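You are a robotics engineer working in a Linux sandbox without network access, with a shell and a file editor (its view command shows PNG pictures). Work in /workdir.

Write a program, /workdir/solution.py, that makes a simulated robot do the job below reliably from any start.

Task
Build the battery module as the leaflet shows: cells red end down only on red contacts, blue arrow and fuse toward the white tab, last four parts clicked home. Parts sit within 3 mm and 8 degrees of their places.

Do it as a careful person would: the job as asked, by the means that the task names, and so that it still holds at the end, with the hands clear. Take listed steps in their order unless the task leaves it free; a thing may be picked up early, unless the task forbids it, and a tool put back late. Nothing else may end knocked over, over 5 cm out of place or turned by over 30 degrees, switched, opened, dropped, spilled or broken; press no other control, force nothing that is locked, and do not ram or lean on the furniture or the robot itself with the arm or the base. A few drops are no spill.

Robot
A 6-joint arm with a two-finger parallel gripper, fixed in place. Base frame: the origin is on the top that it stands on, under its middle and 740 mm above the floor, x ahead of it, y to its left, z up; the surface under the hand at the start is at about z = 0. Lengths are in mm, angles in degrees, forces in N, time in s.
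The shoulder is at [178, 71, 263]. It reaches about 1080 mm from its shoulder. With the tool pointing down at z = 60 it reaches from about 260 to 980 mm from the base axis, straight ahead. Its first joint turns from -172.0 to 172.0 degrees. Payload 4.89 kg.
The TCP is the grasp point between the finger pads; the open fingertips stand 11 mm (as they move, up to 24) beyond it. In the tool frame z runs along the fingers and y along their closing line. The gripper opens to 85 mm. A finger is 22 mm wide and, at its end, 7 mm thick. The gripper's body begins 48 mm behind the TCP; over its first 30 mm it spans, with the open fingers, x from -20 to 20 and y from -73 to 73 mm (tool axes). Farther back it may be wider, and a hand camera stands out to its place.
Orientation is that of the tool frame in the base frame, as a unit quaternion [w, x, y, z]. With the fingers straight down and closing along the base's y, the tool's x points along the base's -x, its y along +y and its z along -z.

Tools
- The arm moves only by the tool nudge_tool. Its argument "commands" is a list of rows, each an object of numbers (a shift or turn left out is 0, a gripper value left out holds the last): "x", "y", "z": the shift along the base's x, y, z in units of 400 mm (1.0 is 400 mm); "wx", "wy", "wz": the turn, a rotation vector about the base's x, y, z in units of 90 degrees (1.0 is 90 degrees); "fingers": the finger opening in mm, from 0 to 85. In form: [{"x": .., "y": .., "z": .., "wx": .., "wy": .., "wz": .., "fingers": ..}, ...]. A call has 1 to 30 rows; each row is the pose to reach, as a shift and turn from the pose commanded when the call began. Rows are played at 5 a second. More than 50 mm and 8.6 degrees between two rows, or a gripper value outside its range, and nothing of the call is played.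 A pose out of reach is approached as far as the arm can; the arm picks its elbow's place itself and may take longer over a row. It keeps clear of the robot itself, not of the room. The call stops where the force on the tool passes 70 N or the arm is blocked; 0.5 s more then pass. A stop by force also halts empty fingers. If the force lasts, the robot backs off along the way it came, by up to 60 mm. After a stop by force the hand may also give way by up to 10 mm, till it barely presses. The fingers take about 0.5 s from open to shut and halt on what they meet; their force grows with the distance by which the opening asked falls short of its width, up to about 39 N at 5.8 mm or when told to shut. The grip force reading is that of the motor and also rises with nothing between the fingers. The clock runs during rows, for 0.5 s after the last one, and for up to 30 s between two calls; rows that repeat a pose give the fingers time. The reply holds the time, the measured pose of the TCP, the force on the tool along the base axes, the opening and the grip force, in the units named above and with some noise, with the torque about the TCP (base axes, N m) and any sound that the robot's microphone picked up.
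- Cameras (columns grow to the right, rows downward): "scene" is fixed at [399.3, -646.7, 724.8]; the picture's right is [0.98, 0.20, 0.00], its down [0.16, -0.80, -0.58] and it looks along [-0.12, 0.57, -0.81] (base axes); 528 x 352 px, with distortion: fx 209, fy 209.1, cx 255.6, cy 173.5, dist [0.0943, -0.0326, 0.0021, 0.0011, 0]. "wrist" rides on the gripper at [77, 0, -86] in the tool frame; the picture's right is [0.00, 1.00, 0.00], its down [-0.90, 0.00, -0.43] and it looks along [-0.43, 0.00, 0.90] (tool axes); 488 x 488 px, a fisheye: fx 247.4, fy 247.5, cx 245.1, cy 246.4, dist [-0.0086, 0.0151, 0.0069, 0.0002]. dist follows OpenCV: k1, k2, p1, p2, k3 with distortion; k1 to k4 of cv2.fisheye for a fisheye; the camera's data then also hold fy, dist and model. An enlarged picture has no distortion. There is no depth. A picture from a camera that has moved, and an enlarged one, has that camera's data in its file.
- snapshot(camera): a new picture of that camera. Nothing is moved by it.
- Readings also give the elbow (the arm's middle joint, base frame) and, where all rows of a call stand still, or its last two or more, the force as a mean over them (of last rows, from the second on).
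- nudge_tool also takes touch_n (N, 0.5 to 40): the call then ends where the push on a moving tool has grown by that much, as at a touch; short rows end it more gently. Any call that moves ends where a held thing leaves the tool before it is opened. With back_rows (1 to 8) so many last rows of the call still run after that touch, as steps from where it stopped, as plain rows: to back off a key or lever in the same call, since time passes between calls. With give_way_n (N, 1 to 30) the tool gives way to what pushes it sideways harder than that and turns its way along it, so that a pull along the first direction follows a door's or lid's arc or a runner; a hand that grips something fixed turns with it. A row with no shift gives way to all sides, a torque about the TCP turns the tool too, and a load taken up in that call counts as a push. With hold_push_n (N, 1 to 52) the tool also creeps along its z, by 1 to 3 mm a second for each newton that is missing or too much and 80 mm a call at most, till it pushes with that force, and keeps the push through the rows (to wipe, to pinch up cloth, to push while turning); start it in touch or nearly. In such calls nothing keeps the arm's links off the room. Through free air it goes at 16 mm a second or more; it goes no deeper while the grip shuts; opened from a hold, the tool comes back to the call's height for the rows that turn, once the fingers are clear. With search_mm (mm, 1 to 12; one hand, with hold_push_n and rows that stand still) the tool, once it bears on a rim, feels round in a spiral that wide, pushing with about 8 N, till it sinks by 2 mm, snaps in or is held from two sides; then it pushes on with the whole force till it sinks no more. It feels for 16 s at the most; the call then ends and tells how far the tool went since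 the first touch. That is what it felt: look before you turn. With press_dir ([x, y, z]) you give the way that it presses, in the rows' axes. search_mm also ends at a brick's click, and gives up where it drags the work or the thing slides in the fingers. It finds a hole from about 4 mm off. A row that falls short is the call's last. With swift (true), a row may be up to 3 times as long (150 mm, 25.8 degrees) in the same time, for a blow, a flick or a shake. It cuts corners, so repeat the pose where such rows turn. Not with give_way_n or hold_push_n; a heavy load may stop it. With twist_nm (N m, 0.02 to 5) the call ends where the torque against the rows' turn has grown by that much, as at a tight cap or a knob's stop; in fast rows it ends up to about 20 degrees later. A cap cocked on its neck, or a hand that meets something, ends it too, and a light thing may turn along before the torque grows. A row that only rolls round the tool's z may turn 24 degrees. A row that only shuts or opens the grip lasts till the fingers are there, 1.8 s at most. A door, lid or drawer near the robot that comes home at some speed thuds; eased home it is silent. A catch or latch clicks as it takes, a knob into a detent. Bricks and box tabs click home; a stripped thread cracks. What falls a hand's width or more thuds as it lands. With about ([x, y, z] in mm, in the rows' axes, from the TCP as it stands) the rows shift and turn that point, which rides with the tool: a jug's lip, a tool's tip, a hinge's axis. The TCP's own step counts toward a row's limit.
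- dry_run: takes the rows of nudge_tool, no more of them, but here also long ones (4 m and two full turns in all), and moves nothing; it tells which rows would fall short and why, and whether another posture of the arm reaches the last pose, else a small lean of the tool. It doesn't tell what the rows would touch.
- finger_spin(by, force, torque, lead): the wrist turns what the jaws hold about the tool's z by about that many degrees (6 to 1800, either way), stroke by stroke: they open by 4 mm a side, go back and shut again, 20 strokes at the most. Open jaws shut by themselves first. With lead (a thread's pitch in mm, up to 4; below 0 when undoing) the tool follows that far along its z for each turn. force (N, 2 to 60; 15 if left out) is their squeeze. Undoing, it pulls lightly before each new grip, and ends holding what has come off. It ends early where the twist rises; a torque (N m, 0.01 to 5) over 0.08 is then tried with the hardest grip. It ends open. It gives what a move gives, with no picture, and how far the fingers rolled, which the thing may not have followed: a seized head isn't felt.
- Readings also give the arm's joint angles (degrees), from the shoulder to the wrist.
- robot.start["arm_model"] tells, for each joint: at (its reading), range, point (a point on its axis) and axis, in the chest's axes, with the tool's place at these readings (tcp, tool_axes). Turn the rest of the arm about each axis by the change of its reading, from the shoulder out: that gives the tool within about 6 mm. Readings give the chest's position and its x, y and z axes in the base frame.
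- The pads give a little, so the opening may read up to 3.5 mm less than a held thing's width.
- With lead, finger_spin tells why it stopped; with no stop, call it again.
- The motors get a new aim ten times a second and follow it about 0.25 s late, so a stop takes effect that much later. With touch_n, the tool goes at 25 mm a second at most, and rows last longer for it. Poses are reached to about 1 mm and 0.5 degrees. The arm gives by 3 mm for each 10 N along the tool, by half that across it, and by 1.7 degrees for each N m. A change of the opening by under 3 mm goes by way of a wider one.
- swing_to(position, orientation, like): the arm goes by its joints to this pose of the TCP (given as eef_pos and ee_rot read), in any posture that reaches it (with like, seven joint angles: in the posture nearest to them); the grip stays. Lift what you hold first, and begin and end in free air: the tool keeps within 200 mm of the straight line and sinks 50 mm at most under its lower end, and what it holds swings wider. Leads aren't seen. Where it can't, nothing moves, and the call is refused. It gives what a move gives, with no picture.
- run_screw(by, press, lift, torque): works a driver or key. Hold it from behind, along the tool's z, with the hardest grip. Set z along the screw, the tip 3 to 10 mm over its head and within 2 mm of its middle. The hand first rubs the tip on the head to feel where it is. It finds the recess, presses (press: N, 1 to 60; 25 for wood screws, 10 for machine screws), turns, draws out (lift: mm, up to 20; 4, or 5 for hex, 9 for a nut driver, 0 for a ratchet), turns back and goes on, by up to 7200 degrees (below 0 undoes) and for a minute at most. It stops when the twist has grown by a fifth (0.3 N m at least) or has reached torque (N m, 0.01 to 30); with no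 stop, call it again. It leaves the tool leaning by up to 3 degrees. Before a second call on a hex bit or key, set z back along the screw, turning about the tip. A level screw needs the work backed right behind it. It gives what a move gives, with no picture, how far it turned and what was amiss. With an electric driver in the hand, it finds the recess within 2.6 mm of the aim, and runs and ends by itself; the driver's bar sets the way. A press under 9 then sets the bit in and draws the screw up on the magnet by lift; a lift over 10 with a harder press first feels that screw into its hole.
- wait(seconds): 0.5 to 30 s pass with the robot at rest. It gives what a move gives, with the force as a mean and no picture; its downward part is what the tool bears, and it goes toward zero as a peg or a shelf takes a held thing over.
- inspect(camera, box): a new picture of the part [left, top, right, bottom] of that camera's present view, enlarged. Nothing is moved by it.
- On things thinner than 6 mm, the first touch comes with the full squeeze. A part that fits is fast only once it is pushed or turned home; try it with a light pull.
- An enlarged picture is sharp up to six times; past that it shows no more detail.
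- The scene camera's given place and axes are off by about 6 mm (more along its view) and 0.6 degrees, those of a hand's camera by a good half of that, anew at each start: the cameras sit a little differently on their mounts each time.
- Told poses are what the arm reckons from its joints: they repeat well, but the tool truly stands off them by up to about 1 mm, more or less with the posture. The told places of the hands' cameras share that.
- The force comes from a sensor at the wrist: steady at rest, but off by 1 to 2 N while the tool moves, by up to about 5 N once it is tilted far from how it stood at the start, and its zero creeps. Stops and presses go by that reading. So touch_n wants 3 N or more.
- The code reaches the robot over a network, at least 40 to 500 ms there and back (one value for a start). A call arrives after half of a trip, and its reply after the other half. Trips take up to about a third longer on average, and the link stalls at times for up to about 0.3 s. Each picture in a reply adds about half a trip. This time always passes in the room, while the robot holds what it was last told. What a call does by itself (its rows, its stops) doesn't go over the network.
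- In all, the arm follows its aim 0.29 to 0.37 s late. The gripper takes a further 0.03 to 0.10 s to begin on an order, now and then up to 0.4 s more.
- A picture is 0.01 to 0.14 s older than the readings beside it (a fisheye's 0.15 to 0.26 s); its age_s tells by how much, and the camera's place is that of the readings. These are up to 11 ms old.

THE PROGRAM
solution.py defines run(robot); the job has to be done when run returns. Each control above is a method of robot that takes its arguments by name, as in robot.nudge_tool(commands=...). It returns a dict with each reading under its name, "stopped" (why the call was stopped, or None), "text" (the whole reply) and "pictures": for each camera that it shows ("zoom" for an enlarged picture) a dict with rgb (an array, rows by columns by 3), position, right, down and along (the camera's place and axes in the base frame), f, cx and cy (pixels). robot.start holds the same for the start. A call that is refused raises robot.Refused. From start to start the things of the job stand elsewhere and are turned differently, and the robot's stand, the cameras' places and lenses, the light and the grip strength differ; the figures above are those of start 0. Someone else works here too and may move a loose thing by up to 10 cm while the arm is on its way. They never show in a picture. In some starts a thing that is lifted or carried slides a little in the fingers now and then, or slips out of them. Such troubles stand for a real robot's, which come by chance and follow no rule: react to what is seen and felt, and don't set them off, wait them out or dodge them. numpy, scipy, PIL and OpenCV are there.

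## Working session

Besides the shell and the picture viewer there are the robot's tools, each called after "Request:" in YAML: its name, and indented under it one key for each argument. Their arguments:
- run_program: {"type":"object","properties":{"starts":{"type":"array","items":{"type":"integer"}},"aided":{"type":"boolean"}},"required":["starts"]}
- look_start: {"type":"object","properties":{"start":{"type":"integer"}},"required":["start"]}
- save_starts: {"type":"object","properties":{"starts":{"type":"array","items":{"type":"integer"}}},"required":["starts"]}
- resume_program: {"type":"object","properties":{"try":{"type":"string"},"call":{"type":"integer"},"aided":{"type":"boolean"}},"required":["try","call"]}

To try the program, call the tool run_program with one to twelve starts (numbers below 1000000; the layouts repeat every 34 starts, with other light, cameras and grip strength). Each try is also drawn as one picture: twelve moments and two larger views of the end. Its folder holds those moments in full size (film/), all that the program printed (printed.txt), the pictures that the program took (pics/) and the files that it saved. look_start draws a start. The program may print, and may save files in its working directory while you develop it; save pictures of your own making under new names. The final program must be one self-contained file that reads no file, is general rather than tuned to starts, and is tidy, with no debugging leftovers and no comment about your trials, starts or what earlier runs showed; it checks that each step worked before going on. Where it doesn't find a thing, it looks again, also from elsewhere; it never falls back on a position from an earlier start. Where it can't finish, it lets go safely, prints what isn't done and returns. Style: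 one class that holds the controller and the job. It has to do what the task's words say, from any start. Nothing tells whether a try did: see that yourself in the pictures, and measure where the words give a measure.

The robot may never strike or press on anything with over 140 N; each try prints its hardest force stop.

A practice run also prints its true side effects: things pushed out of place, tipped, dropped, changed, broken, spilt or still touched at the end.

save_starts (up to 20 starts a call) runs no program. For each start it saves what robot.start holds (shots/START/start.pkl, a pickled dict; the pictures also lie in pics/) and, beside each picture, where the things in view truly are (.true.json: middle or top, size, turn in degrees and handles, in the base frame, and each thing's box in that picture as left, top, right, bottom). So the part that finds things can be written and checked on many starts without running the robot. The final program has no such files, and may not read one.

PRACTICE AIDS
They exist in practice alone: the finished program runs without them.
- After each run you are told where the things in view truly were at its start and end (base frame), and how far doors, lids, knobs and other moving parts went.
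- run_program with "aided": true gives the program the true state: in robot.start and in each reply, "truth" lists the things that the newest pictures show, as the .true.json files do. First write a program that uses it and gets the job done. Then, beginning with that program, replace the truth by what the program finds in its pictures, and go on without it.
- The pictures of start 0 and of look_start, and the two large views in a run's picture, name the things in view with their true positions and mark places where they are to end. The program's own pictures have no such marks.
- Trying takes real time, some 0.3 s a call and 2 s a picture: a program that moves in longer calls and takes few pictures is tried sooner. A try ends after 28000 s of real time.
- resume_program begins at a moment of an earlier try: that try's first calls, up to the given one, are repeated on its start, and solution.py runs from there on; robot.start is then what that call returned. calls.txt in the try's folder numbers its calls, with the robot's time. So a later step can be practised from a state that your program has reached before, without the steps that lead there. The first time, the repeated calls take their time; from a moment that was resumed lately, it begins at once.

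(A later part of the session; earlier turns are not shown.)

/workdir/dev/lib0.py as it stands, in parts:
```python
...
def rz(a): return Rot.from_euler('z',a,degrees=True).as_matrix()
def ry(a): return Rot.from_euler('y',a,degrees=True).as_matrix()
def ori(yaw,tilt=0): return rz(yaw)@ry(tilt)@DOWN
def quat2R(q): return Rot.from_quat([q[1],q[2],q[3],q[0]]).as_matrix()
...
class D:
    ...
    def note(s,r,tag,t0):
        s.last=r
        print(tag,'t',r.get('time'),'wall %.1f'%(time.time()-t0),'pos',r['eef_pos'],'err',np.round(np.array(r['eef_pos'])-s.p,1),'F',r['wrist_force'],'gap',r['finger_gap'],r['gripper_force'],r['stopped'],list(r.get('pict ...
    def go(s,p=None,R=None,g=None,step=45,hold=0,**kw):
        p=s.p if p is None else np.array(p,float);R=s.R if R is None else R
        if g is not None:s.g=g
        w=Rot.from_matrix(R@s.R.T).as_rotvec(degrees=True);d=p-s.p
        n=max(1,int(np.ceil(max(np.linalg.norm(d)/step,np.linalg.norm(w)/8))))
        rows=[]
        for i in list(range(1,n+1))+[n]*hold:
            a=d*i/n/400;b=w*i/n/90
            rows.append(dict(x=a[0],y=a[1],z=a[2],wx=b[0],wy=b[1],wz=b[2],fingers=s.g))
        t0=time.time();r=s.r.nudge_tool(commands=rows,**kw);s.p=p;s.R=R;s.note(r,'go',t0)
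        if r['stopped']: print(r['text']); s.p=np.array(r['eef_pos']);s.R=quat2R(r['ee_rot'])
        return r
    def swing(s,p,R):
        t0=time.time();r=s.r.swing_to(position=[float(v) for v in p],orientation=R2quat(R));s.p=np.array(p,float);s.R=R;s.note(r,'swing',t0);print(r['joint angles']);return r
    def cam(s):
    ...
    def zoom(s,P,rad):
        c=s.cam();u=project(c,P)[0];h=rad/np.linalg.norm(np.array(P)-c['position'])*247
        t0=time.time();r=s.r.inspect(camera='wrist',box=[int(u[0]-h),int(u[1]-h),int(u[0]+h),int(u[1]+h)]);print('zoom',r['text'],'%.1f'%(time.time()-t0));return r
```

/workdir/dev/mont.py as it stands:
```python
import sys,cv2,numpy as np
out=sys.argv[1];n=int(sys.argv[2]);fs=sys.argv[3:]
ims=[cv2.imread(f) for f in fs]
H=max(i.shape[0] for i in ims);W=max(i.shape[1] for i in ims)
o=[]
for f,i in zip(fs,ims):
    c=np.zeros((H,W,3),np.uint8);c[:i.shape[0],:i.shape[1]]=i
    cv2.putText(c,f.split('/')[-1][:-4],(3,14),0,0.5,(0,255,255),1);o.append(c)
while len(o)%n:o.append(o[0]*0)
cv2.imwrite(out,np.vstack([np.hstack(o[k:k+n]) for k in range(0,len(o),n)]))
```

```bash
cd /workdir; head -30 runs/005*/printed.txt | cut -c1-400; python3 dev/mont.py dev/m.png 2 runs/005*/pics/*zoom*.png; cat runs/005*/pics/*zoom*.json
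```

```text
go t 1.3 wall 0.9 pos [450.1, -255.8, 199.9] err [ 0.1  0.2 -0.1] F [-0.3, -0.4, -0.1] gap 85.2 0.0 None []
time: 1.3
eef_pos: [450.1, -255.8, 199.9]
ee_rot: [-0.002, 0.0, 1.0, 0.0]
wrist_force: [-0.3, -0.4, -0.1]
wrist_torque: [0.03, -0.03, 0.0]
finger_gap: 85.2
gripper_force: 0.0
joint angles: [-49.9, 5.5, 0.0, 123.0, 128.3, 90.1, -49.9]
elbow: [92.0, -26.8, 685.9]
joints allow a turn about the tool's z of: [220.0, -120.0]
chest position: [-0.0, 0.1, 262.9]
chest axes: [[1.0, 0.0, 0.0], [0.0, 1.0, 0.0], [0.0, 0.0, 1.0]]
dict_keys(['stopped', 'text', 'time', 'eef_pos', 'ee_rot', 'wrist_force', 'wrist_torque', 'finger_gap', 'gripper_force', 'joint angles', 'elbow', "joints allow a turn about the tool's z of", 'chest position', 'chest axes', 'truth', 'pictures'])
go t 2.6 wall 0.8 pos [527.5, -255.6, 200.3] err [0.5 0.4 0.3] F [-0.3, 0.0, 0.0] gap 85.2 0.0 None []
go t 4.2 wall 0.9 pos [526.6, -255.8, 110.1] err [-0.4  0.2  0.1] F [-0.3, -0.5, 0.2] gap 85.2 0.1 None []
zoom 2.08 times; it has an f, cx and cy of its own 1.5
go t 6.2 wall 1.2 pos [380.3, -255.8, 110.3] err [0.3 0.2 0.3] F [-0.1, -0.3, -0.2] gap 85.2 0.1 None []
zoom 3.36 times; it has an f, cx and cy of its own 1.8
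go t 7.5 wall 1.0 pos [380.1, -255.3, 200.2] err [0.1 0.7 0.2] F [-0.2, 0.3, -0.4] gap 85.2 0.0 None []
go t 9.3 wall 1.2 pos [364.7, -94.1, 199.7] err [-0.3 -0.1 -0.3] F [-0.1, -0.3, -0.4] gap 85.2 0.0 None []
go t 10.8 wall 1.1 pos [364.4, -93.9, 110.3] err [-0.6  0.1  0.3] F [0.1, -0.1, 0.7] gap 85.2 0.0 None []
zoom 2.70 times; it has an f, cx and cy of its own 1.3
go t 12.1 wall 0.9 pos [304.0, -94.3, 109.5] err [86.  -0.3 -0.5] F [-0.1, -0.5, 0.1] gap 85.2 0.1 None []
zoom 3.47 times; it has an f, cx and cy of its own 1.5
go t 13.4 wall 0.9 pos [303.9, -93.4, 199.7] err [85.9  0.6 -0.3] F [-0.3, -0.3, 0.2] gap 85.2 0.0 None []
go t 15.5 wall 1.7 pos [541.3, -118.6, 199.8] err [85.3  0.4 -0.2] F [-0.6, -0.3, -0.1] gap 85.2 0.0 None []
go t 17.1 wall 1.2 pos [541.5, -118.8, 110.1] err [85.5  0.2  0.1] F [0.0, -0.2, 0.2] gap 85.2 0.0 None []
Traceback (most recent call last):
{"position": [449.4, -255.2, 196.3], "right": [0.0008, 1.0, 0.0007], "down": [0.9027, -0.0011, 0.4303], "along": [0.4303, 0.0003, -0.9027], "f": 515.1, "cx": 247.2, "cy": 540.9, "age_s": 0.227}{"position": [303.1, -255.0, 196.6], "right": [0.0005, 1.0, 0.0007], "down": [0.9026, -0.0007, 0.4305], "along": [0.4305, 0.0005, -0.9026], "f": 831.1, "cx": 246.4, "cy": 12.1, "age_s": 0.239}{"position": [287.2, -93.0, 196.2], "right": [0.0003, 1.0, 0.001], "down": [0.9027, -0.0007, 0.4304], "along": [0.4304, 0.0007, -0.9027], "f": 667.3, "cx": 246.0, "cy": 600.3, "age_s": 0.237}{"position": [226.5, -93.5, 195.5], "right": [0.0007, 1.0, 0.0013], "down": [0.9022, -0.0012, 0.4313], "along": [0.4313, 0.0009, -0.9022], "f": 859.3, "cx": 244.0, "cy": 360.8, "age_s": 0.239}
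```

View /workdir/dev/m.png

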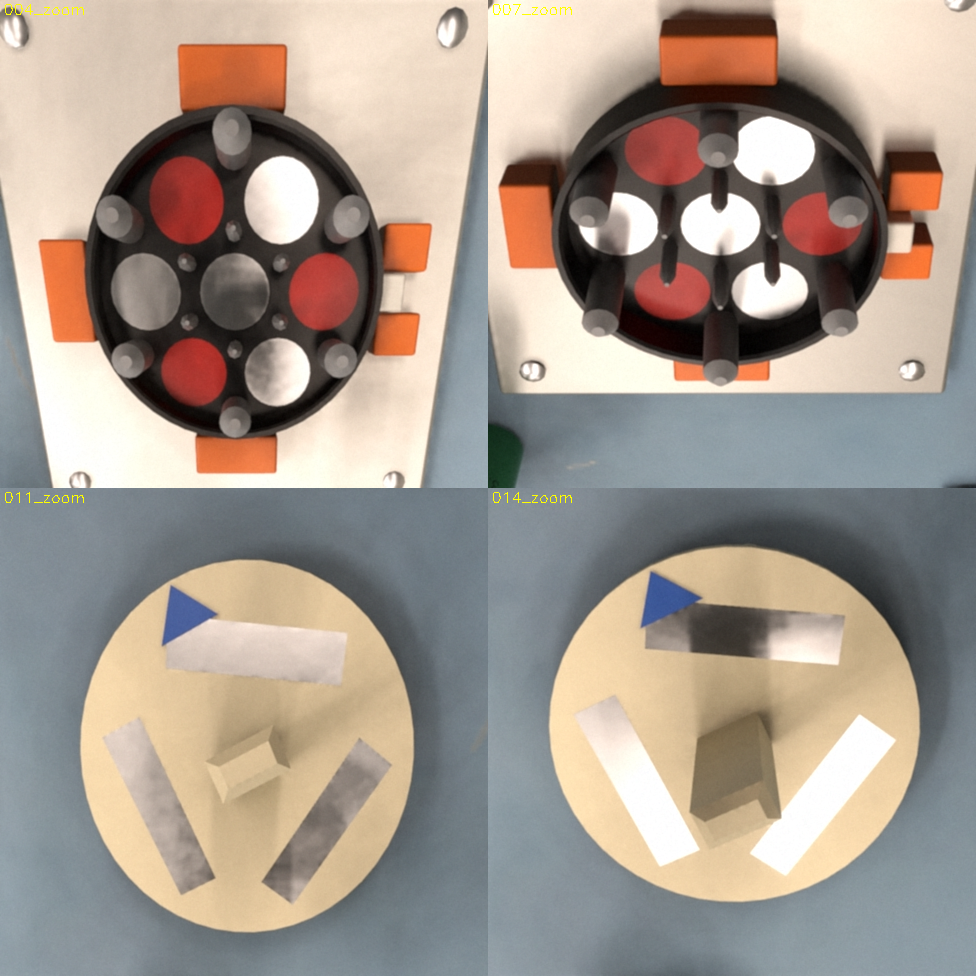

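```bash
cd /workdir; python3 - <<'E'
s=open('dev/lib0.py').read()
s=s.replace("if r['stopped']: print(r['text']);","if r['stopped'] or np.linalg.norm(np.array(r['eef_pos'])-s.p)>3: print(r['text'][:600]);")
s=s.replace("box=[int(u[0]-h),int(u[1]-h),int(u[0]+h),int(u[1]+h)]","box=[int(np.clip(v,0,488)) for v in (u[0]-h,u[1]-h,u[0]+h,u[1]+h)]")
s=s.replace("list(r.get('pictures',{})))","r['joint angles'])")
s+='''
    def goto(s,p,R,**kw):
        w=Rot.from_matrix(R@s.R.T).as_rotvec(degrees=True);p0=s.p.copy();R0=s.R.copy()
        n=max(1,int(np.ceil(np.linalg.norm(w)/200)))
        return s.go(p,R,**kw)
    def view(s,P,rad,yaw,back,z):
        c=np.array([P[0],P[1],0])+rz(yaw)@[77-back,0,z]
        s.go(c,ori(yaw),hold=2); return s.zoom(P,rad)
'''
open('dev/lib0.py','w').write(s)
E
cat dev/lib0.py > solution.py; cat >> solution.py <<'E'
def run(robot):
    d=D(robot)
    things=dict(sleeve=([379,-119,13],25),board=([303,-393,10],48),rest=([300,-310,5],45),cap=([120,-272,9],22),fuse=([273,-219,5],28),lid=([168,-379,7],52),block=([197,-240,5],35),cell=([426,-375,40],40),rack=([674,-112,20],110),case=([585,-448,90],90))
    for k,(P,rad) in things.items():
        z=190 if k=='case' else 100
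        yaw=-60 if k in('cap','lid','block') else 0
        if k=='case': d.go([500,-300,220])
        d.view(P,rad,yaw,0,z)
        if k in('cap','block','fuse'): d.view(P,rad,yaw,-70,z)
        else: d.view(P,rad,yaw,120,z)
    d.go([500,-300,220])
    d.view([585,-448,70],90,-90,230,170)
    d.view([585,-448,70],90,-150,230,170)
    for p,yaw in (([218,-94,100],0),([218,-94,100],90),([218,-94,30],90)):
        dp=(np.array(p)-d.p)/400;w=Rot.from_matrix(ori(yaw)@d.R.T).as_rotvec(degrees=True)/90
        r=robot.dry_run(commands=[dict(x=dp[0],y=dp[1],z=dp[2],wx=w[0],wy=w[1],wz=w[2])]);print(r)
E
```

```text
(no output)
```

Request:
run_program:
  starts: [0]

```text
start 0: the program ran to its end; ended at 56 s after 49 calls; force stops 0; side effects: none; picture: runs/006_start0/film.png
truly, at the start (base frame, mm): green battery cell middle [849.0, -414.0, 33.0], turned 20.0 degrees; green battery cell middle [705.0, -135.0, 39.0], turned 153.0 degrees; green battery cell middle [559.0, -341.0, 33.0], turned -110.0 degrees; green battery cell middle [426.0, -375.0, 33.0], turned -34.0 degrees; green battery cell middle [721.0, -75.0, 39.0], turned -138.0 degrees; green battery cell middle [669.0, -84.0, 39.0], turned -115.0 degrees; green battery cell middle [618.0, -93.0, 39.0], turned -92.0 degrees; bus plate middle [288.0, -94.0, 27.0], turned -65.0 degrees; spacer sleeve middle [379.0, -119.0, 13.0], turned 22.0 degrees; guard board middle [303.0, -393.0, 10.0], turned 107.0 degrees; retainer cap middle [120.0, -272.0, 9.0], turned 162.0 degrees; orange fuse middle [273.0, -219.0, 5.0], turned 128.0 degrees; module case middle [585.0, -448.0, 68.0], turned -93.0 degrees; module lid middle [168.0, -379.0, 7.0], turned -84.0 degrees; contact base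 middle [450.0, -256.0, 22.0], turned 180.0 degrees; board rest middle [300.0, -310.0, 5.0], turned 180.0 degrees
truly, at the end (base frame, mm): green battery cell middle [849.0, -414.0, 33.0], turned 20.0 degrees; green battery cell middle [705.0, -135.0, 39.0], turned 153.0 degrees; green battery cell middle [559.0, -341.0, 33.0], turned -110.0 degrees; green battery cell middle [426.0, -375.0, 33.0], turned -34.0 degrees; green battery cell middle [721.0, -75.0, 39.0], turned -138.0 degrees; green battery cell middle [669.0, -84.0, 39.0], turned -115.0 degrees; green battery cell middle [618.0, -93.0, 39.0], turned -92.0 degrees; bus plate middle [288.0, -94.0, 27.0], turned -65.0 degrees; spacer sleeve middle [379.0, -119.0, 13.0], turned 22.0 degrees; guard board middle [303.0, -393.0, 10.0], turned 107.0 degrees; retainer cap middle [120.0, -272.0, 9.0], turned 162.0 degrees; orange fuse middle [273.0, -219.0, 5.0], turned 128.0 degrees; module case middle [585.0, -448.0, 68.0], turned -93.0 degrees; module lid middle [168.0, -379.0, 7.0], turned -84.0 degrees; cell rack middle [674.0, -112.0, 9.0], turned -170.0 degrees; contact base middle [450.0, -256.0, 22.0], turned 180.0 degrees
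0.0] err [-0.4 -0.3  0. ] F [0.3, 0.1, -0.7] gap 85.2 0.0 None [-49.0, 12.0, 0.0, 111.5, 123.4, 89.9, -48.7]
go t 45.2 wall 1.4 pos [661.7, -447.7, 189.8] err [-0.3  0.3 -0.2] F [-0.2, 0.3, 0.0] gap 85.2 0.1 None [-46.9, 40.7, 0.0, 72.2, 112.9, 90.0, -46.7]
zoom 1.29 times; it has an f, cx and cy of its own 1.8
go t 47.0 wall 1.2 pos [542.2, -448.3, 189.5] err [ 0.2 -0.3 -0.5] F [-0.4, -0.3, -0.1] gap 85.2 0.0 None [-54.7, 29.4, 0.0, 91.5, 120.9, 90.0, -54.4]
zoom 2.04 times; it has an f, cx and cy of its own 1.3
go t 48.7 wall 1.2 pos [499.6, -299.6, 220.4] err [-0.4  0.4  0.4] F [-0.3, -0.1, 0.4] gap 85.2 0.1 None [-48.8, 11.9, 0.0, 111.7, 123.7, 90.0, -48.6]
go t 52.2 wall 2.1 pos [585.1, -294.9, 169.8] err [ 0.1  0.1 -0.2] F [-0.1, 0.2, 0.1] gap 85.2 0.1 None [-42.2, 24.4, 0.0, 102.9, 127.3, 90.0, 47.9]
zoom 2.38 times; it has an f, cx and cy of its own 1.8
go t 55.1 wall 2.0 pos [717.5, -371.0, 170.2] err [-0.   0.5  0.2] F [0.0, -0.3, 0.1] gap 85.2 0.0 None [-39.7, 42.5, 0.0, 72.3, 114.8, 90.0, 110.6]
zoom 2.41 times; it has an f, cx and cy of its own 1.5
{'stopped': None, 'text': "would fall short: row 1 (row 1: the arm would meet the robot's body; short by 77.0 mm and 20.0 degrees; another posture of the arm reaches the last pose)", 'would fall short': "row 1 (row 1: the arm would meet the robot's body; short by 77.0 mm and 20.0 degrees; another posture of the arm reaches the last pose)", 'pictures': {}}
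{'stopped': None, 'text': 'would fall short: row 1 (row 1: joint 6 at its end (1 is at the shoulder); short by 213.0 mm and 45.0 degrees; no clear posture reaches the last pose from here; it does with the tool turned by [-11.0, 11.0, 0.0] degrees about the base axes)', 'would fall short': 'row 1 (row 1: joint 6 at its end (1 is at the shoulder); short by 213.0 mm and 45.0 degrees; no clear posture reaches the last pose from here; it does with the tool turned by [-11.0, 11.0, 0.0] degrees about the base axes)', 'pictures': {}}
{'stopped': None, 'text': 'would fall short: row 1 (row 1: joint 6 at its end (1 is at the shoulder); short by 218.0 mm and 45.0 degrees; no clear posture reaches the last pose from here; it does with the tool turned by [-11.0, 11.0, 0.0] degrees about the base axes)', 'would fall short': 'row 1 (row 1: joint 6 at its end (1 is at the shoulder); short by 218.0 mm and 45.0 degrees; no clear posture reaches the last pose from here; it does with the tool turned by [-11.0, 11.0, 0.0] degrees about the base axes)', 'pictures': {}}
```

```bash
cd /workdir; ls runs; f=(runs/006*/pics/*zoom*.png); python3 dev/mont.py dev/m.png 4 ${f[@]:0:12}; python3 dev/mont.py dev/m2.png 4 ${f[@]:12:12}
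```

```text
002_start1
004_start8
005_start0
006_start0
```

View /workdir/dev/m.png

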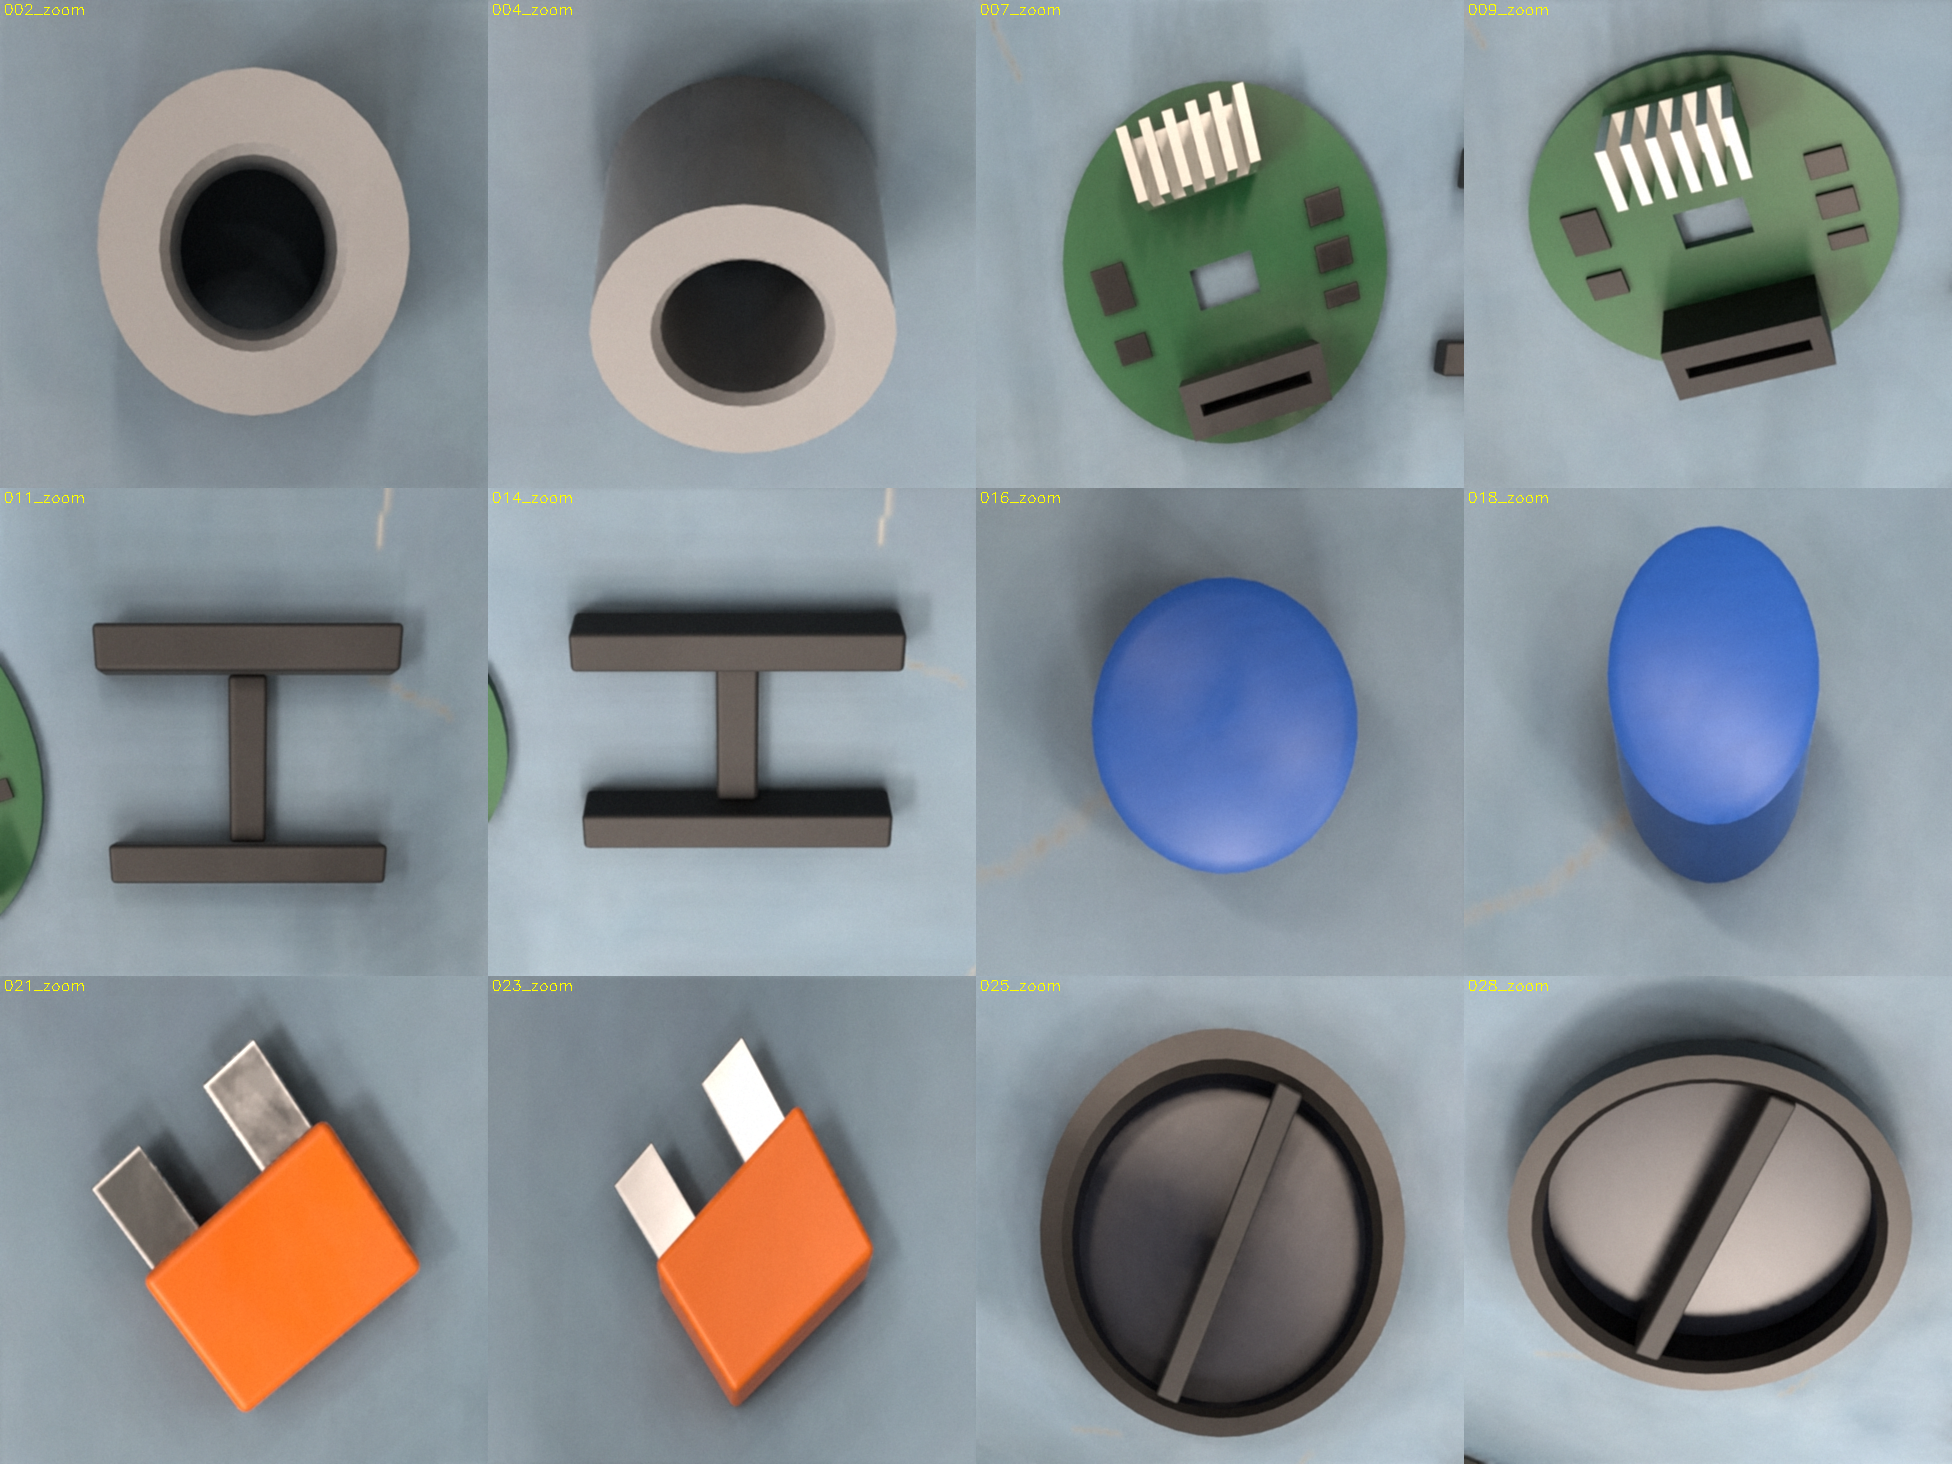

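View /workdir/dev/m2.png

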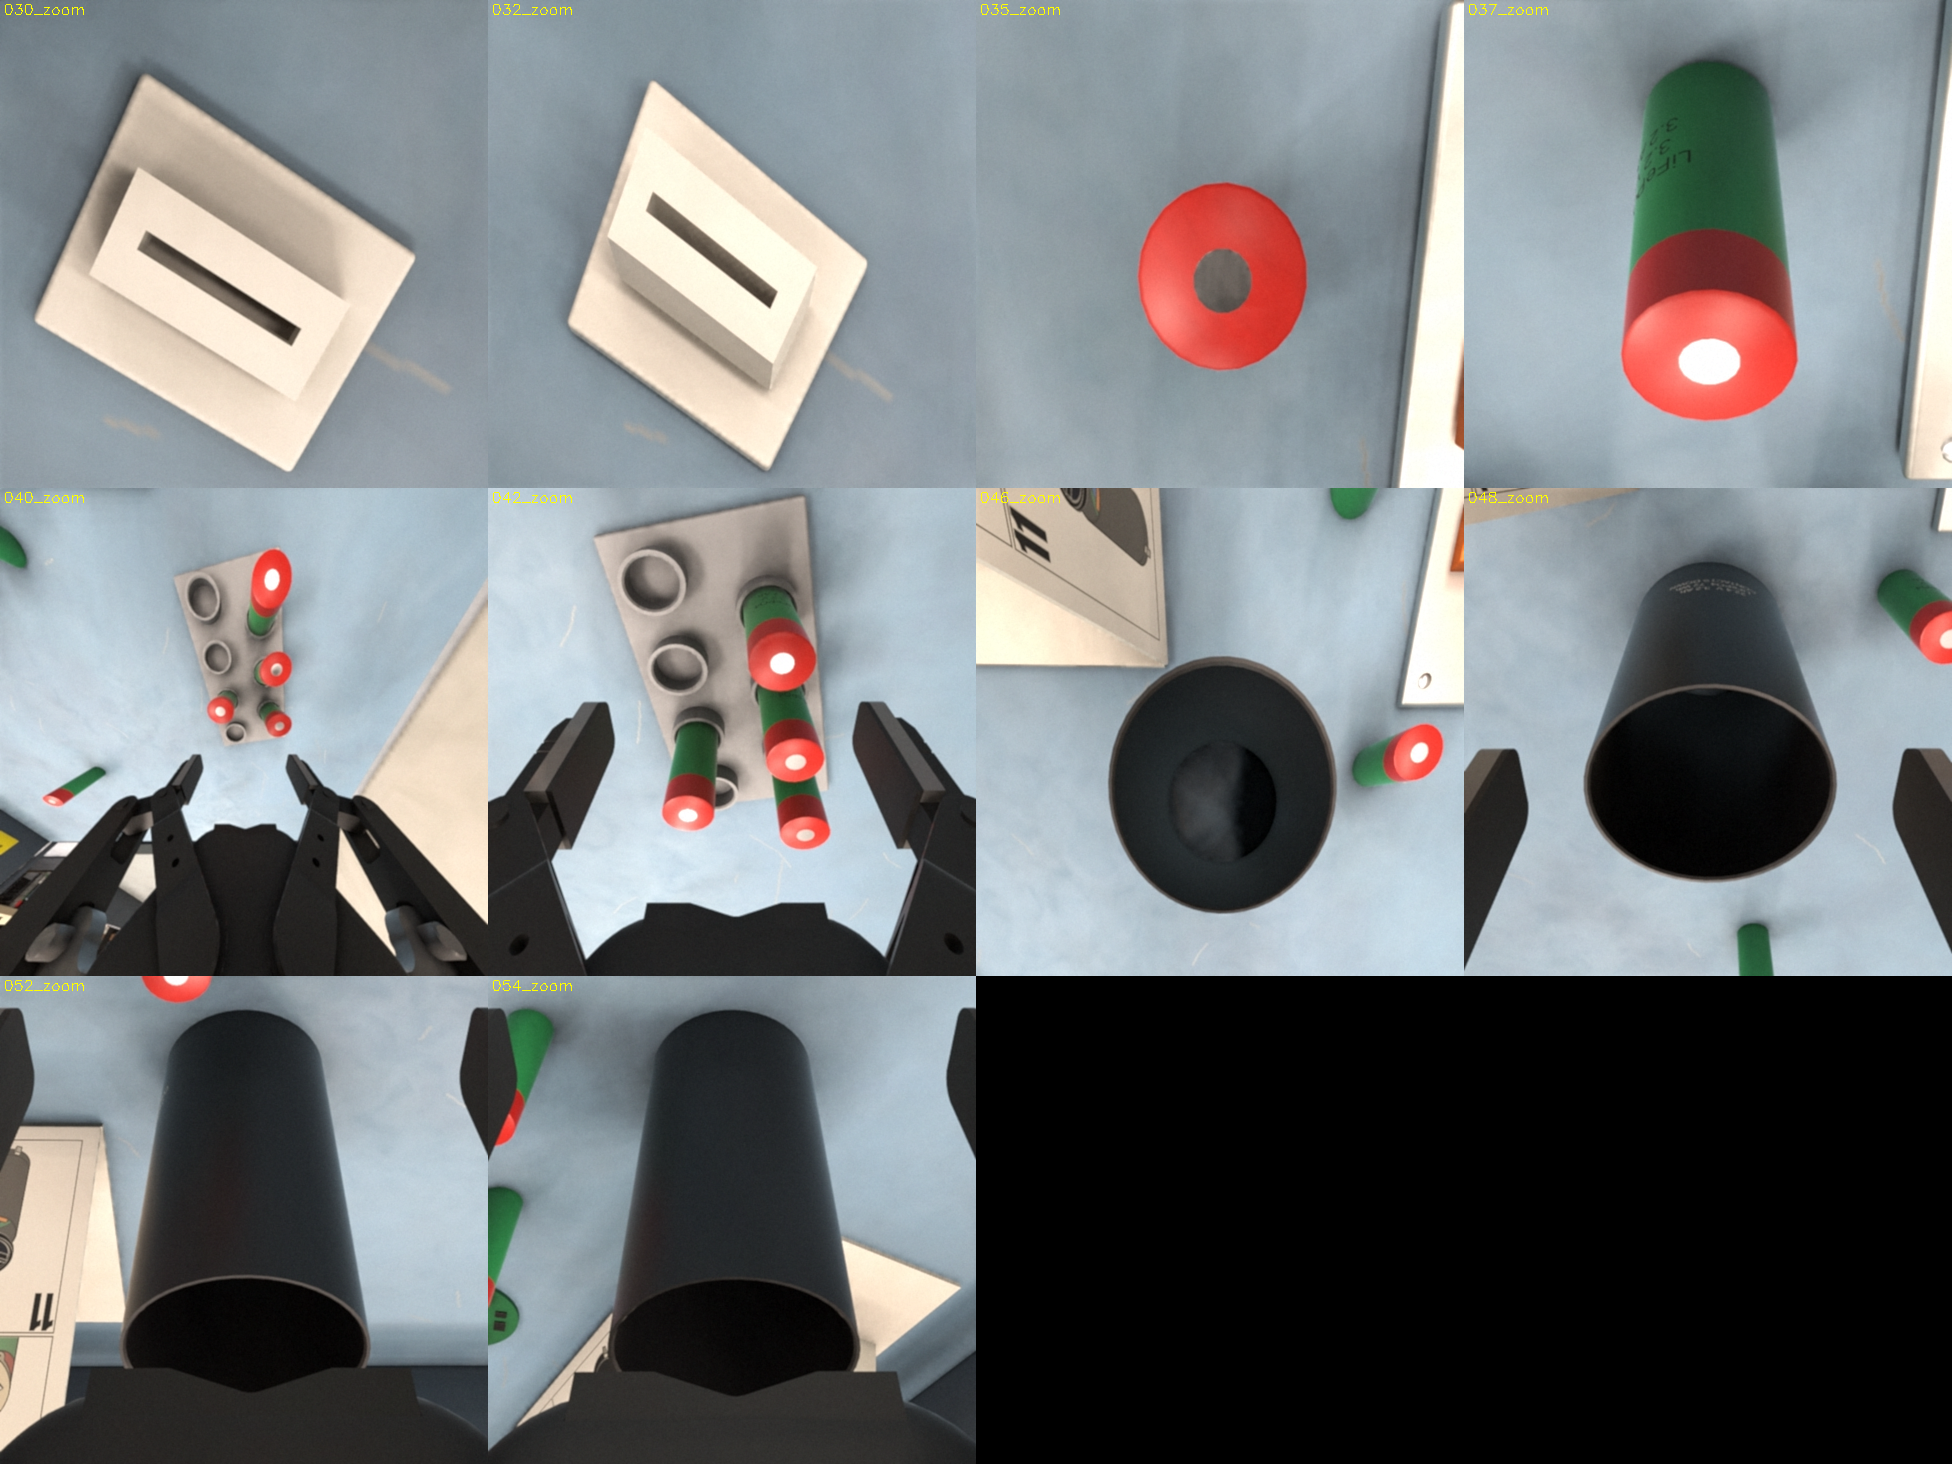

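```bash
cd /workdir; cat > dev/tri.py <<'E'
import json,cv2,numpy as np,glob
def load(f):
    p=json.load(open(f+'.json'));p={k:(np.array(v) if isinstance(v,list) else v) for k,v in p.items()};p['rgb']=cv2.imread(f+'.png')[:,:,::-1].copy();return p
def ray(p,u):
    d=p['along']+p['right']*(u[0]-p['cx'])/p['f']+p['down']*(u[1]-p['cy'])/p['f'];return d/np.linalg.norm(d)
def tri(*a):
    A=np.zeros((3,3));b=np.zeros(3)
    for p,u in a:
        d=ray(p,u);M=np.eye(3)-np.outer(d,d);A+=M;b+=M@p['position']
    return np.linalg.solve(A,b)
def on(p,u,z):
    d=ray(p,u);return p['position']+d*(z-p['position'][2])/d[2]
E
cat > /tmp/a.py <<'E'
import sys;sys.path.insert(0,'/workdir/dev')
from tri import *
np.set_printoptions(precision=1,suppress=True)
L=lambda r,n:load(f'/workdir/runs/{r}/pics/{n:03d}_zoom')
def show(name,a,b,pts):
    for k,(u,v) in pts.items(): print(name,k,tri((a,(u[0]%488,u[1]%488)),(b,(v[0]%488,v[1]%488))))
r='005_start0'
show('base',L(r,4),L(r,7),dict(c=((235,289),(720,223)),red0=((324,291),(822,223)),red1=((186,200),(664,149)),post=((231,129),(718,149)),post2=((234,423),(720,378)),post3=((110,215),(589,212)),post4=((353,216),(849,212)),pin=((234,228),(719,208)),pin2=((235,351),(720,310)),screw=((80,480),(533,370)),orangeTL=((180,45),(661,55)),rimL=((87,275),(553,225)),rimR=((383,275),(888,225)),tab=((403,275),(912,225))))
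show('bus',L(r,11),L(r,14),dict(tip=((171,586),(651,571)),b2=((162,645),(641,627)),b3=((217,614),(703,597)),s1=((347,633),(845,616)),post1=((206,764),(690,811)),post2=((290,767),(781,818))))
r='006_start0'
show('sleeve',L(r,2),L(r,4),dict(c=((253,246),(743,330))))
show('board',L(r,7),L(r,9),dict(h1=((1190,269),(1674,214)),h2=((1249,251),(1744,198)),h3=((1260,290),(1753,231)),h4=((1201,310),(1686,249)),f1=((1180,381),(1662,353)),f2=((1320,341),(1820,318)),f3=((1333,399),(1836,363)),f4=((1195,440),(1679,400)),s1=((1200,404),(1685,369)),s2=((1310,372),(1811,340)),s3=((1313,383),(1813,349)),s4=((1203,416),(1688,378)),k1=((1116,128),(1596,153)),k2=((1244,83),(1736,122)),k3=((1261,160),(1753,177)),k4=((1138,206),(1619,211))))
show('rest',L(r,11),L(r,14),dict(a=((94,624),(570,636)),b=((402,624),(905,636)),c=((112,882),(584,846)),d=((230,676),(716,671))))
show('fuse',L(r,21),L(r,23),dict(a=((146,1279),(657,1264)),b=((326,1122),(798,1106)),c=((420,1267),(873,1249)),d=((245,1412),(737,1385)),t1=((93,1189),(615,1185)),t2=((139,1146),(652,1144)),t3=((204,1086),(702,1084)),t4=((254,1041),(742,1038))))
show('lid',L(r,25),L(r,28),dict(a=((1280,1083),(1772,1096)),b=((1302,1093),(1795,1103)),c=((1157,1396),(1636,1354)),d=((1178,1403),(1659,1360)),L=((1040,1230),(1508,1222)),R=((1405,1230),(1912,1222))))
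show('block',L(r,30),L(r,32),dict(a=((137,168),(642,128)),b=((349,303),(815,270)),c=((298,400),(775,362)),d=((90,274),(608,237)),s1=((146,231),(653,192)),s2=((301,329),(778,293)),s3=((292,346),(771,309)),s4=((137,249),(646,211)),p1=((144,74),(653,81)),p2=((415,256),(868,263)),p3=((290,471),(769,471)),p4=((35,319),(568,324))))
show('cell',L(r,35),L(r,37),dict(c=((1222,281),(1710,361))))
show('case',L(r,46),L(r,48),dict(t=((1222,657),(1710,685)),b=((1222,913),(1710,881))))
E
python3 /tmp/a.py
```

```text
base c [ 447.7 -258.7   22.7]
base red0 [ 448.2 -231.7   22.1]
base red1 [ 424.8 -272.6   21.8]
base post [ 412.7 -258.8   39.3]
base post2 [ 484.2 -258.9   40.6]
base post3 [ 430.6 -290.    39.4]
base post4 [ 430.8 -227.7   39.1]
base pin [ 433.  -258.6   34.8]
base pin2 [ 464.  -258.6   36.9]
base screw [ 511.  -316.7   14.6]
base orangeTL [ 393.7 -271.6   29.3]
base rimL [ 444.  -301.5   27.8]
base rimR [ 444.1 -215.6   27.8]
base tab [ 444.1 -209.6   27.8]
bus tip [ 250.6 -109.4   15.8]
bus b2 [ 261.6 -111.9   16.3]
bus b3 [255.7 -99.2  15.8]
bus s1 [259.3 -70.1  16.5]
bus post1 [ 286.1 -100.6   55.2]
bus post2 [286.7 -84.7  57.1]
sleeve c [ 376.7 -117.3   31.7]
board h1 [ 299.  -399.7    8.6]
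board h2 [ 295.2 -385.5    8.5]
board h3 [ 303.5 -383.1    8.2]
board h4 [ 307.9 -397.3    8.4]
board f1 [ 322.5 -402.    23.9]
board f2 [ 313.9 -370.1   23.6]
board f3 [ 326.8 -366.    21.9]
board f4 [ 336.3 -398.8   22.4]
board s1 [ 327.8 -397.4   22.5]
board s2 [ 320.7 -371.6   22. ]
board s3 [ 323.2 -371.    21.9]
board s4 [ 330.7 -396.8   22. ]
board k1 [ 274.5 -412.9   26.2]
board k2 [ 267.5 -387.8   27.3]
board k3 [ 279.7 -384.3   25.9]
board k4 [ 287.6 -409.4   25. ]
rest a [ 274.7 -338.2   15.1]
rest b [ 274.7 -279.2   15.1]
rest c [ 322.1 -338.6   14.1]
rest d [ 283.1 -312.4   13.1]
fuse a [ 276.6 -231.1   14.4]
fuse b [ 259.4 -208.8   15.3]
fuse c [ 275.2 -196.5   15.3]
fuse d [ 292.4 -218.4   16.6]
fuse t1 [ 266.4 -237.5   11.9]
fuse t2 [ 261.7 -231.5   11.6]
fuse t3 [ 255.3 -223.4   11.8]
fuse t4 [ 250.8 -217.3   12.1]
lid a [ 160.9 -341.5   19.5]
lid b [ 165.9 -340.6   19.2]
lid c [ 168.5 -413.6   19. ]
lid d [ 174.1 -412.6   19. ]
lid L [ 127.7 -393.    22. ]
lid R [ 200.8 -351.    22.1]
block a [ 176.1 -235.2   23.7]
block b [ 212.3 -234.8   22.5]
block c [ 212.8 -250.6   24. ]
block d [ 176.5 -250.8   23.6]
block s1 [ 181.2 -241.5   24. ]
block s2 [ 207.9 -241.5   23.5]
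block s3 [ 207.9 -244.3   23.8]
block s4 [ 181.1 -244.3   23.8]
block p1 [ 169.8 -223.1    9.3]
block p2 [ 219.3 -223.1    8.8]
block p3 [ 219.5 -262.7    7.3]
block p4 [ 169.6 -262.6    8.6]
cell c [ 424.9 -374.    70.7]
case t [ 540.6 -446.8  141.8]
case b [ 626.2 -447.3  140.7]
```

```bash
cd /workdir; cat dev/lib0.py > solution.py; cat >> solution.py <<'E'
def run(robot):
    d=D(robot)
    B=[450,-259,16]
    for yaw,z in ((0,90),(80,190),(0,190),(-90,190),(-180,90),(-90,90)):
        d.go([450,-259,z],ori(yaw),hold=2); d.zoom(B,55)
    d.go([450,-259,120],ori(0),hold=2)
    print('small steps')
    for k in range(6): d.go(d.p+[0.3,0,0],hold=1)
    for k in range(3): d.go(d.p,hold=1)
    for k in range(4): d.go(d.p+[0,0,-3],hold=1)
    d.go([520,-170,120],ori(0),hold=2)
    r=robot.inspect(camera='scene',box=[250,100,350,200])
    d.go(R=ori(-80),hold=2)
    r=robot.inspect(camera='scene',box=[250,100,350,200])
    d.go([540,-130,60],ori(-80))
    for g in (85,60,40,26,14,5,0):
        d.go([540,-130,32],g=g,hold=3)
        r=d.go([540,-130,5],step=2,touch_n=4); print(r['text'][:300])
        r=robot.wait(seconds=0.5);print('WAIT',g,r['eef_pos'],r['wrist_force'],r['finger_gap'])
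        d.p=np.array(r['eef_pos'])
        d.go([540,-130,32])
    d.go([540,-130,150],g=85)
    d.go([430,-130,150],ori(-170))
    d.go([400,-70,75],ori(-170,-45),hold=2)
    print(quat2R(d.last['ee_rot']))
    d.zoom([288,-94,15],50)
    d.go([430,-130,200],ori(-170))
    d.go([430,-300,300],ori(-90),hold=2)
    robot.snapshot(camera='wrist')
    d.go([300,-330,380],ori(-90),hold=2)
    robot.snapshot(camera='wrist')
E
sed -i 's/def ori(yaw,tilt=0): return rz(yaw)@ry(tilt)@DOWN/def ori(yaw,tilt=0): return rz(yaw)@ry(-tilt)@DOWN/' dev/lib0.py solution.py; sed -i 's/ori(-170,-45)/ori(-170,45)/' solution.py
python3 - <<'E'
import pickle,numpy as np
for i in range(0,34,4):
    m=pickle.load(open(f'/workdir/shots/{i}/start.pkl','rb'))['arm_model']
    P=np.array(m['point']);A=np.array(m['axis']);v=A[1]
    print(i,P[0],m['range'][1],[round((p-P[0])@v,1) for p in P],np.round(np.linalg.norm(np.diff(P,axis=0),axis=1),1),round(np.linalg.norm(P[6]-m['tcp']),1))
E
```

```text
0 [60.  0.  0.] [-95.0, 112.0] [np.float64(0.0), np.float64(137.9), np.float64(137.9), np.float64(7.0), np.float64(7.0), np.float64(134.0), np.float64(134.0)] [137.9   0.  444.7 392.  126.9 141.3] 142.1
4 [60.  0.  0.] [-95.0, 112.0] [np.float64(0.0), np.float64(138.0), np.float64(138.0), np.float64(7.0), np.float64(7.0), np.float64(134.0), np.float64(134.1)] [138.    0.  444.8 392.  127.  141.4] 142.0
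8 [60.  0.  0.] [-95.0, 112.0] [np.float64(0.0), np.float64(138.0), np.float64(138.0), np.float64(7.0), np.float64(7.0), np.float64(134.0), np.float64(134.1)] [138.    0.  444.8 392.  126.9 141.5] 142.0
12 [60.  0.  0.] [-95.0, 112.0] [np.float64(0.0), np.float64(138.0), np.float64(138.0), np.float64(7.0), np.float64(7.0), np.float64(134.0), np.float64(133.9)] [138.    0.  444.7 392.  127.  141.5] 142.0
16 [60.  0.  0.] [-95.0, 112.0] [np.float64(0.0), np.float64(138.0), np.float64(138.0), np.float64(7.0), np.float64(7.0), np.float64(134.0), np.float64(133.8)] [138.    0.  444.8 392.  127.  141.4] 142.1
20 [60.  0.  0.] [-95.0, 112.0] [np.float64(0.0), np.float64(138.0), np.float64(138.0), np.float64(7.0), np.float64(7.0), np.float64(134.0), np.float64(133.9)] [138.    0.  444.8 391.9 127.  141.4] 142.0
24 [60.  0.  0.] [-95.0, 112.0] [np.float64(0.0), np.float64(138.0), np.float64(138.0), np.float64(7.0), np.float64(7.0), np.float64(134.0), np.float64(133.9)] [138.    0.  444.8 392.  127.  141.5] 142.0
28 [60.  0.  0.] [-95.0, 112.0] [np.float64(0.0), np.float64(138.0), np.float64(138.0), np.float64(7.0), np.float64(7.0), np.float64(134.0), np.float64(134.0)] [138.    0.  444.8 392.  127.  141.5] 142.0
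32 [60.  0.  0.] [-95.0, 112.0] [np.float64(0.0), np.float64(138.0), np.float64(138.0), np.float64(7.0), np.float64(7.0), np.float64(134.1), np.float64(134.1)] [138.    0.  444.8 392.  127.  141.4] 142.0
```

Request:
run_program:
  starts: [0]

```text
start 0: the program ran to its end; ended at 100 s after 68 calls; force stops 0; side effects: none; picture: runs/007_start0/film.png
truly, at the start (base frame, mm): green battery cell middle [849.0, -414.0, 33.0], turned 20.0 degrees; green battery cell middle [705.0, -135.0, 39.0], turned 153.0 degrees; green battery cell middle [559.0, -341.0, 33.0], turned -110.0 degrees; green battery cell middle [426.0, -375.0, 33.0], turned -34.0 degrees; green battery cell middle [721.0, -75.0, 39.0], turned -138.0 degrees; green battery cell middle [669.0, -84.0, 39.0], turned -115.0 degrees; green battery cell middle [618.0, -93.0, 39.0], turned -92.0 degrees; bus plate middle [288.0, -94.0, 27.0], turned -65.0 degrees; spacer sleeve middle [379.0, -119.0, 13.0], turned 22.0 degrees; guard board middle [303.0, -393.0, 10.0], turned 107.0 degrees; retainer cap middle [120.0, -272.0, 9.0], turned 162.0 degrees; orange fuse middle [273.0, -219.0, 5.0], turned 128.0 degrees; module case middle [585.0, -448.0, 68.0], turned -93.0 degrees; module lid middle [168.0, -379.0, 7.0], turned -84.0 degrees; contact base middle [450.0, -256.0, 22.0], turned 180.0 degrees; board rest middle [300.0, -310.0, 5.0], turned 180.0 degrees
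truly, at the end (base frame, mm): green battery cell middle [849.0, -414.0, 33.0], turned 20.0 degrees; green battery cell middle [705.0, -135.0, 39.0], turned 153.0 degrees; green battery cell middle [559.0, -341.0, 33.0], turned -110.0 degrees; green battery cell middle [426.0, -375.0, 33.0], turned -34.0 degrees; green battery cell middle [721.0, -75.0, 39.0], turned -138.0 degrees; green battery cell middle [669.0, -84.0, 39.0], turned -115.0 degrees; green battery cell middle [618.0, -93.0, 39.0], turned -92.0 degrees; bus plate middle [288.0, -94.0, 27.0], turned -65.0 degrees; spacer sleeve middle [379.0, -119.0, 13.0], turned 22.0 degrees; guard board middle [303.0, -393.0, 10.0], turned 107.0 degrees; retainer cap middle [120.0, -272.0, 9.0], turned 162.0 degrees; orange fuse middle [273.0, -219.0, 5.0], turned 128.0 degrees; module case middle [585.0, -448.0, 68.0], turned -93.0 degrees; module lid middle [168.0, -379.0, 7.0], turned -84.0 degrees; board rest middle [300.0, -310.0, 5.0], turned 180.0 degrees; module leaflet middle [292.0, -576.0, 133.0], turned 179.0 degrees
0.5] gap 0.0 31.4 None [-30.9, 30.4, 0.0, 125.0, 155.4, 90.0, 49.0]
go t 83.9 wall 1.6 pos [539.4, -130.8, 24.0] err [-0.6 -0.8 19. ] F [-0.2, -0.2, 0.4] gap 0.0 31.4 stopped in row 6: the force on the tool changed by as much as was asked; the commanded pose now lies on the row's line, as far along as the tool got [-30.9, 31.5, 0.0, 125.0, 156.5, 90.0, 49.0]
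time: 83.9
eef_pos: [539.4, -130.8, 24.0]
ee_rot: [0.0, 0.642, 0.767, 0.0]
wrist_force: [-0.2, -0.2, 0.4]
wrist_torque: [0.02, -0.02, 0.01]
finger_gap: 0.0
gripper_force: 31.4
joint angles: [-30.9, 31.5, 0.0, 125.0, 156.5, 90.0, 49.0]
elbow: [254.0, -108.1, 625.1]
joints allow a turn about the tool's z of: [120.0, -220.0]
chest position: [-0.0, 0.1, 262.9]
chest axes: [[1.0, 0.0, 0.0], [0.0, 1.0, 0.0], [0.0, 0.0, 1.0]]
stopped in row 6: the force on the tool changed by as much as was asked; the commanded pose now lies on the row's line, as far along as the tool got
time: 83.9
eef_pos: [539.4, -130.8, 24.0]
ee_rot: [0.0, 0.642, 0.767, 0.0]
wrist_force: [-0.2, -0.2, 0.4]
wrist_torque: [0.02, -0.02, 0.01]
finger_gap: 0.0
gripper_force: 31.4
joint angles: [-30.9, 31.5, 0.0, 125.0, 156.5, 90.0, 49.0]
elbow: [254.0, -108.1, 625.1]
joints allow a turn about the tool'
WAIT 0 [539.5, -130.8, 24.0] [-0.2, -0.1, 0.2] 0.0
go t 85.9 wall 0.8 pos [540.1, -129.3, 31.4] err [ 0.1  0.7 -0.6] F [-0.3, 0.2, -0.3] gap 0.0 31.3 None [-30.7, 30.4, 0.0, 124.9, 155.4, 90.0, 49.2]
go t 87.2 wall 1.0 pos [539.3, -129.2, 150.0] err [-0.7  0.8  0. ] F [-0.1, -0.6, -0.3] gap 85.2 0.1 None [-30.8, 14.4, 0.0, 121.8, 136.3, 89.9, 49.1]
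go t 90.4 wall 1.5 pos [429.6, -129.3, 149.8] err [-0.4  0.7 -0.2] F [0.0, -0.4, 0.4] gap 85.2 0.0 None [-39.3, 1.4, 0.0, 137.7, 139.2, 90.0, 131.0]
go t 92.7 wall 1.8 pos [400.2, -69.9, 74.9] err [ 0.2  0.1 -0.1] F [0.8, 0.4, 0.6] gap 85.2 0.1 None [-19.7, 28.0, 0.0, 118.5, 105.7, 110.6, 158.1]
[[ 0.6984802   0.17391374 -0.69417535]
 [ 0.12072789 -0.98475406 -0.12523669]
 [-0.70537237  0.00366902 -0.70882745]]
zoom 4.53 times; it has an f, cx and cy of its own 1.3
go t 94.8 wall 1.2 pos [430.2, -129.8, 200.3] err [0.2 0.2 0.3] F [-0.3, -0.5, -0.1] gap 85.2 0.0 None [-39.2, -5.2, 0.0, 133.7, 128.7, 90.1, 131.0]
go t 98.1 wall 1.6 pos [430.1, -299.3, 300.1] err [0.1 0.7 0.1] F [0.1, 0.0, -0.2] gap 85.2 0.1 None [-55.4, -1.0, 0.0, 112.8, 111.8, 89.9, 34.7]
go t 100.2 wall 1.2 pos [300.1, -329.6, 379.8] err [ 0.1  0.4 -0.2] F [0.0, 0.2, -0.3] gap 85.2 0.1 None [-73.2, -14.1, 0.0, 111.9, 97.8, 89.8, 16.9]
```

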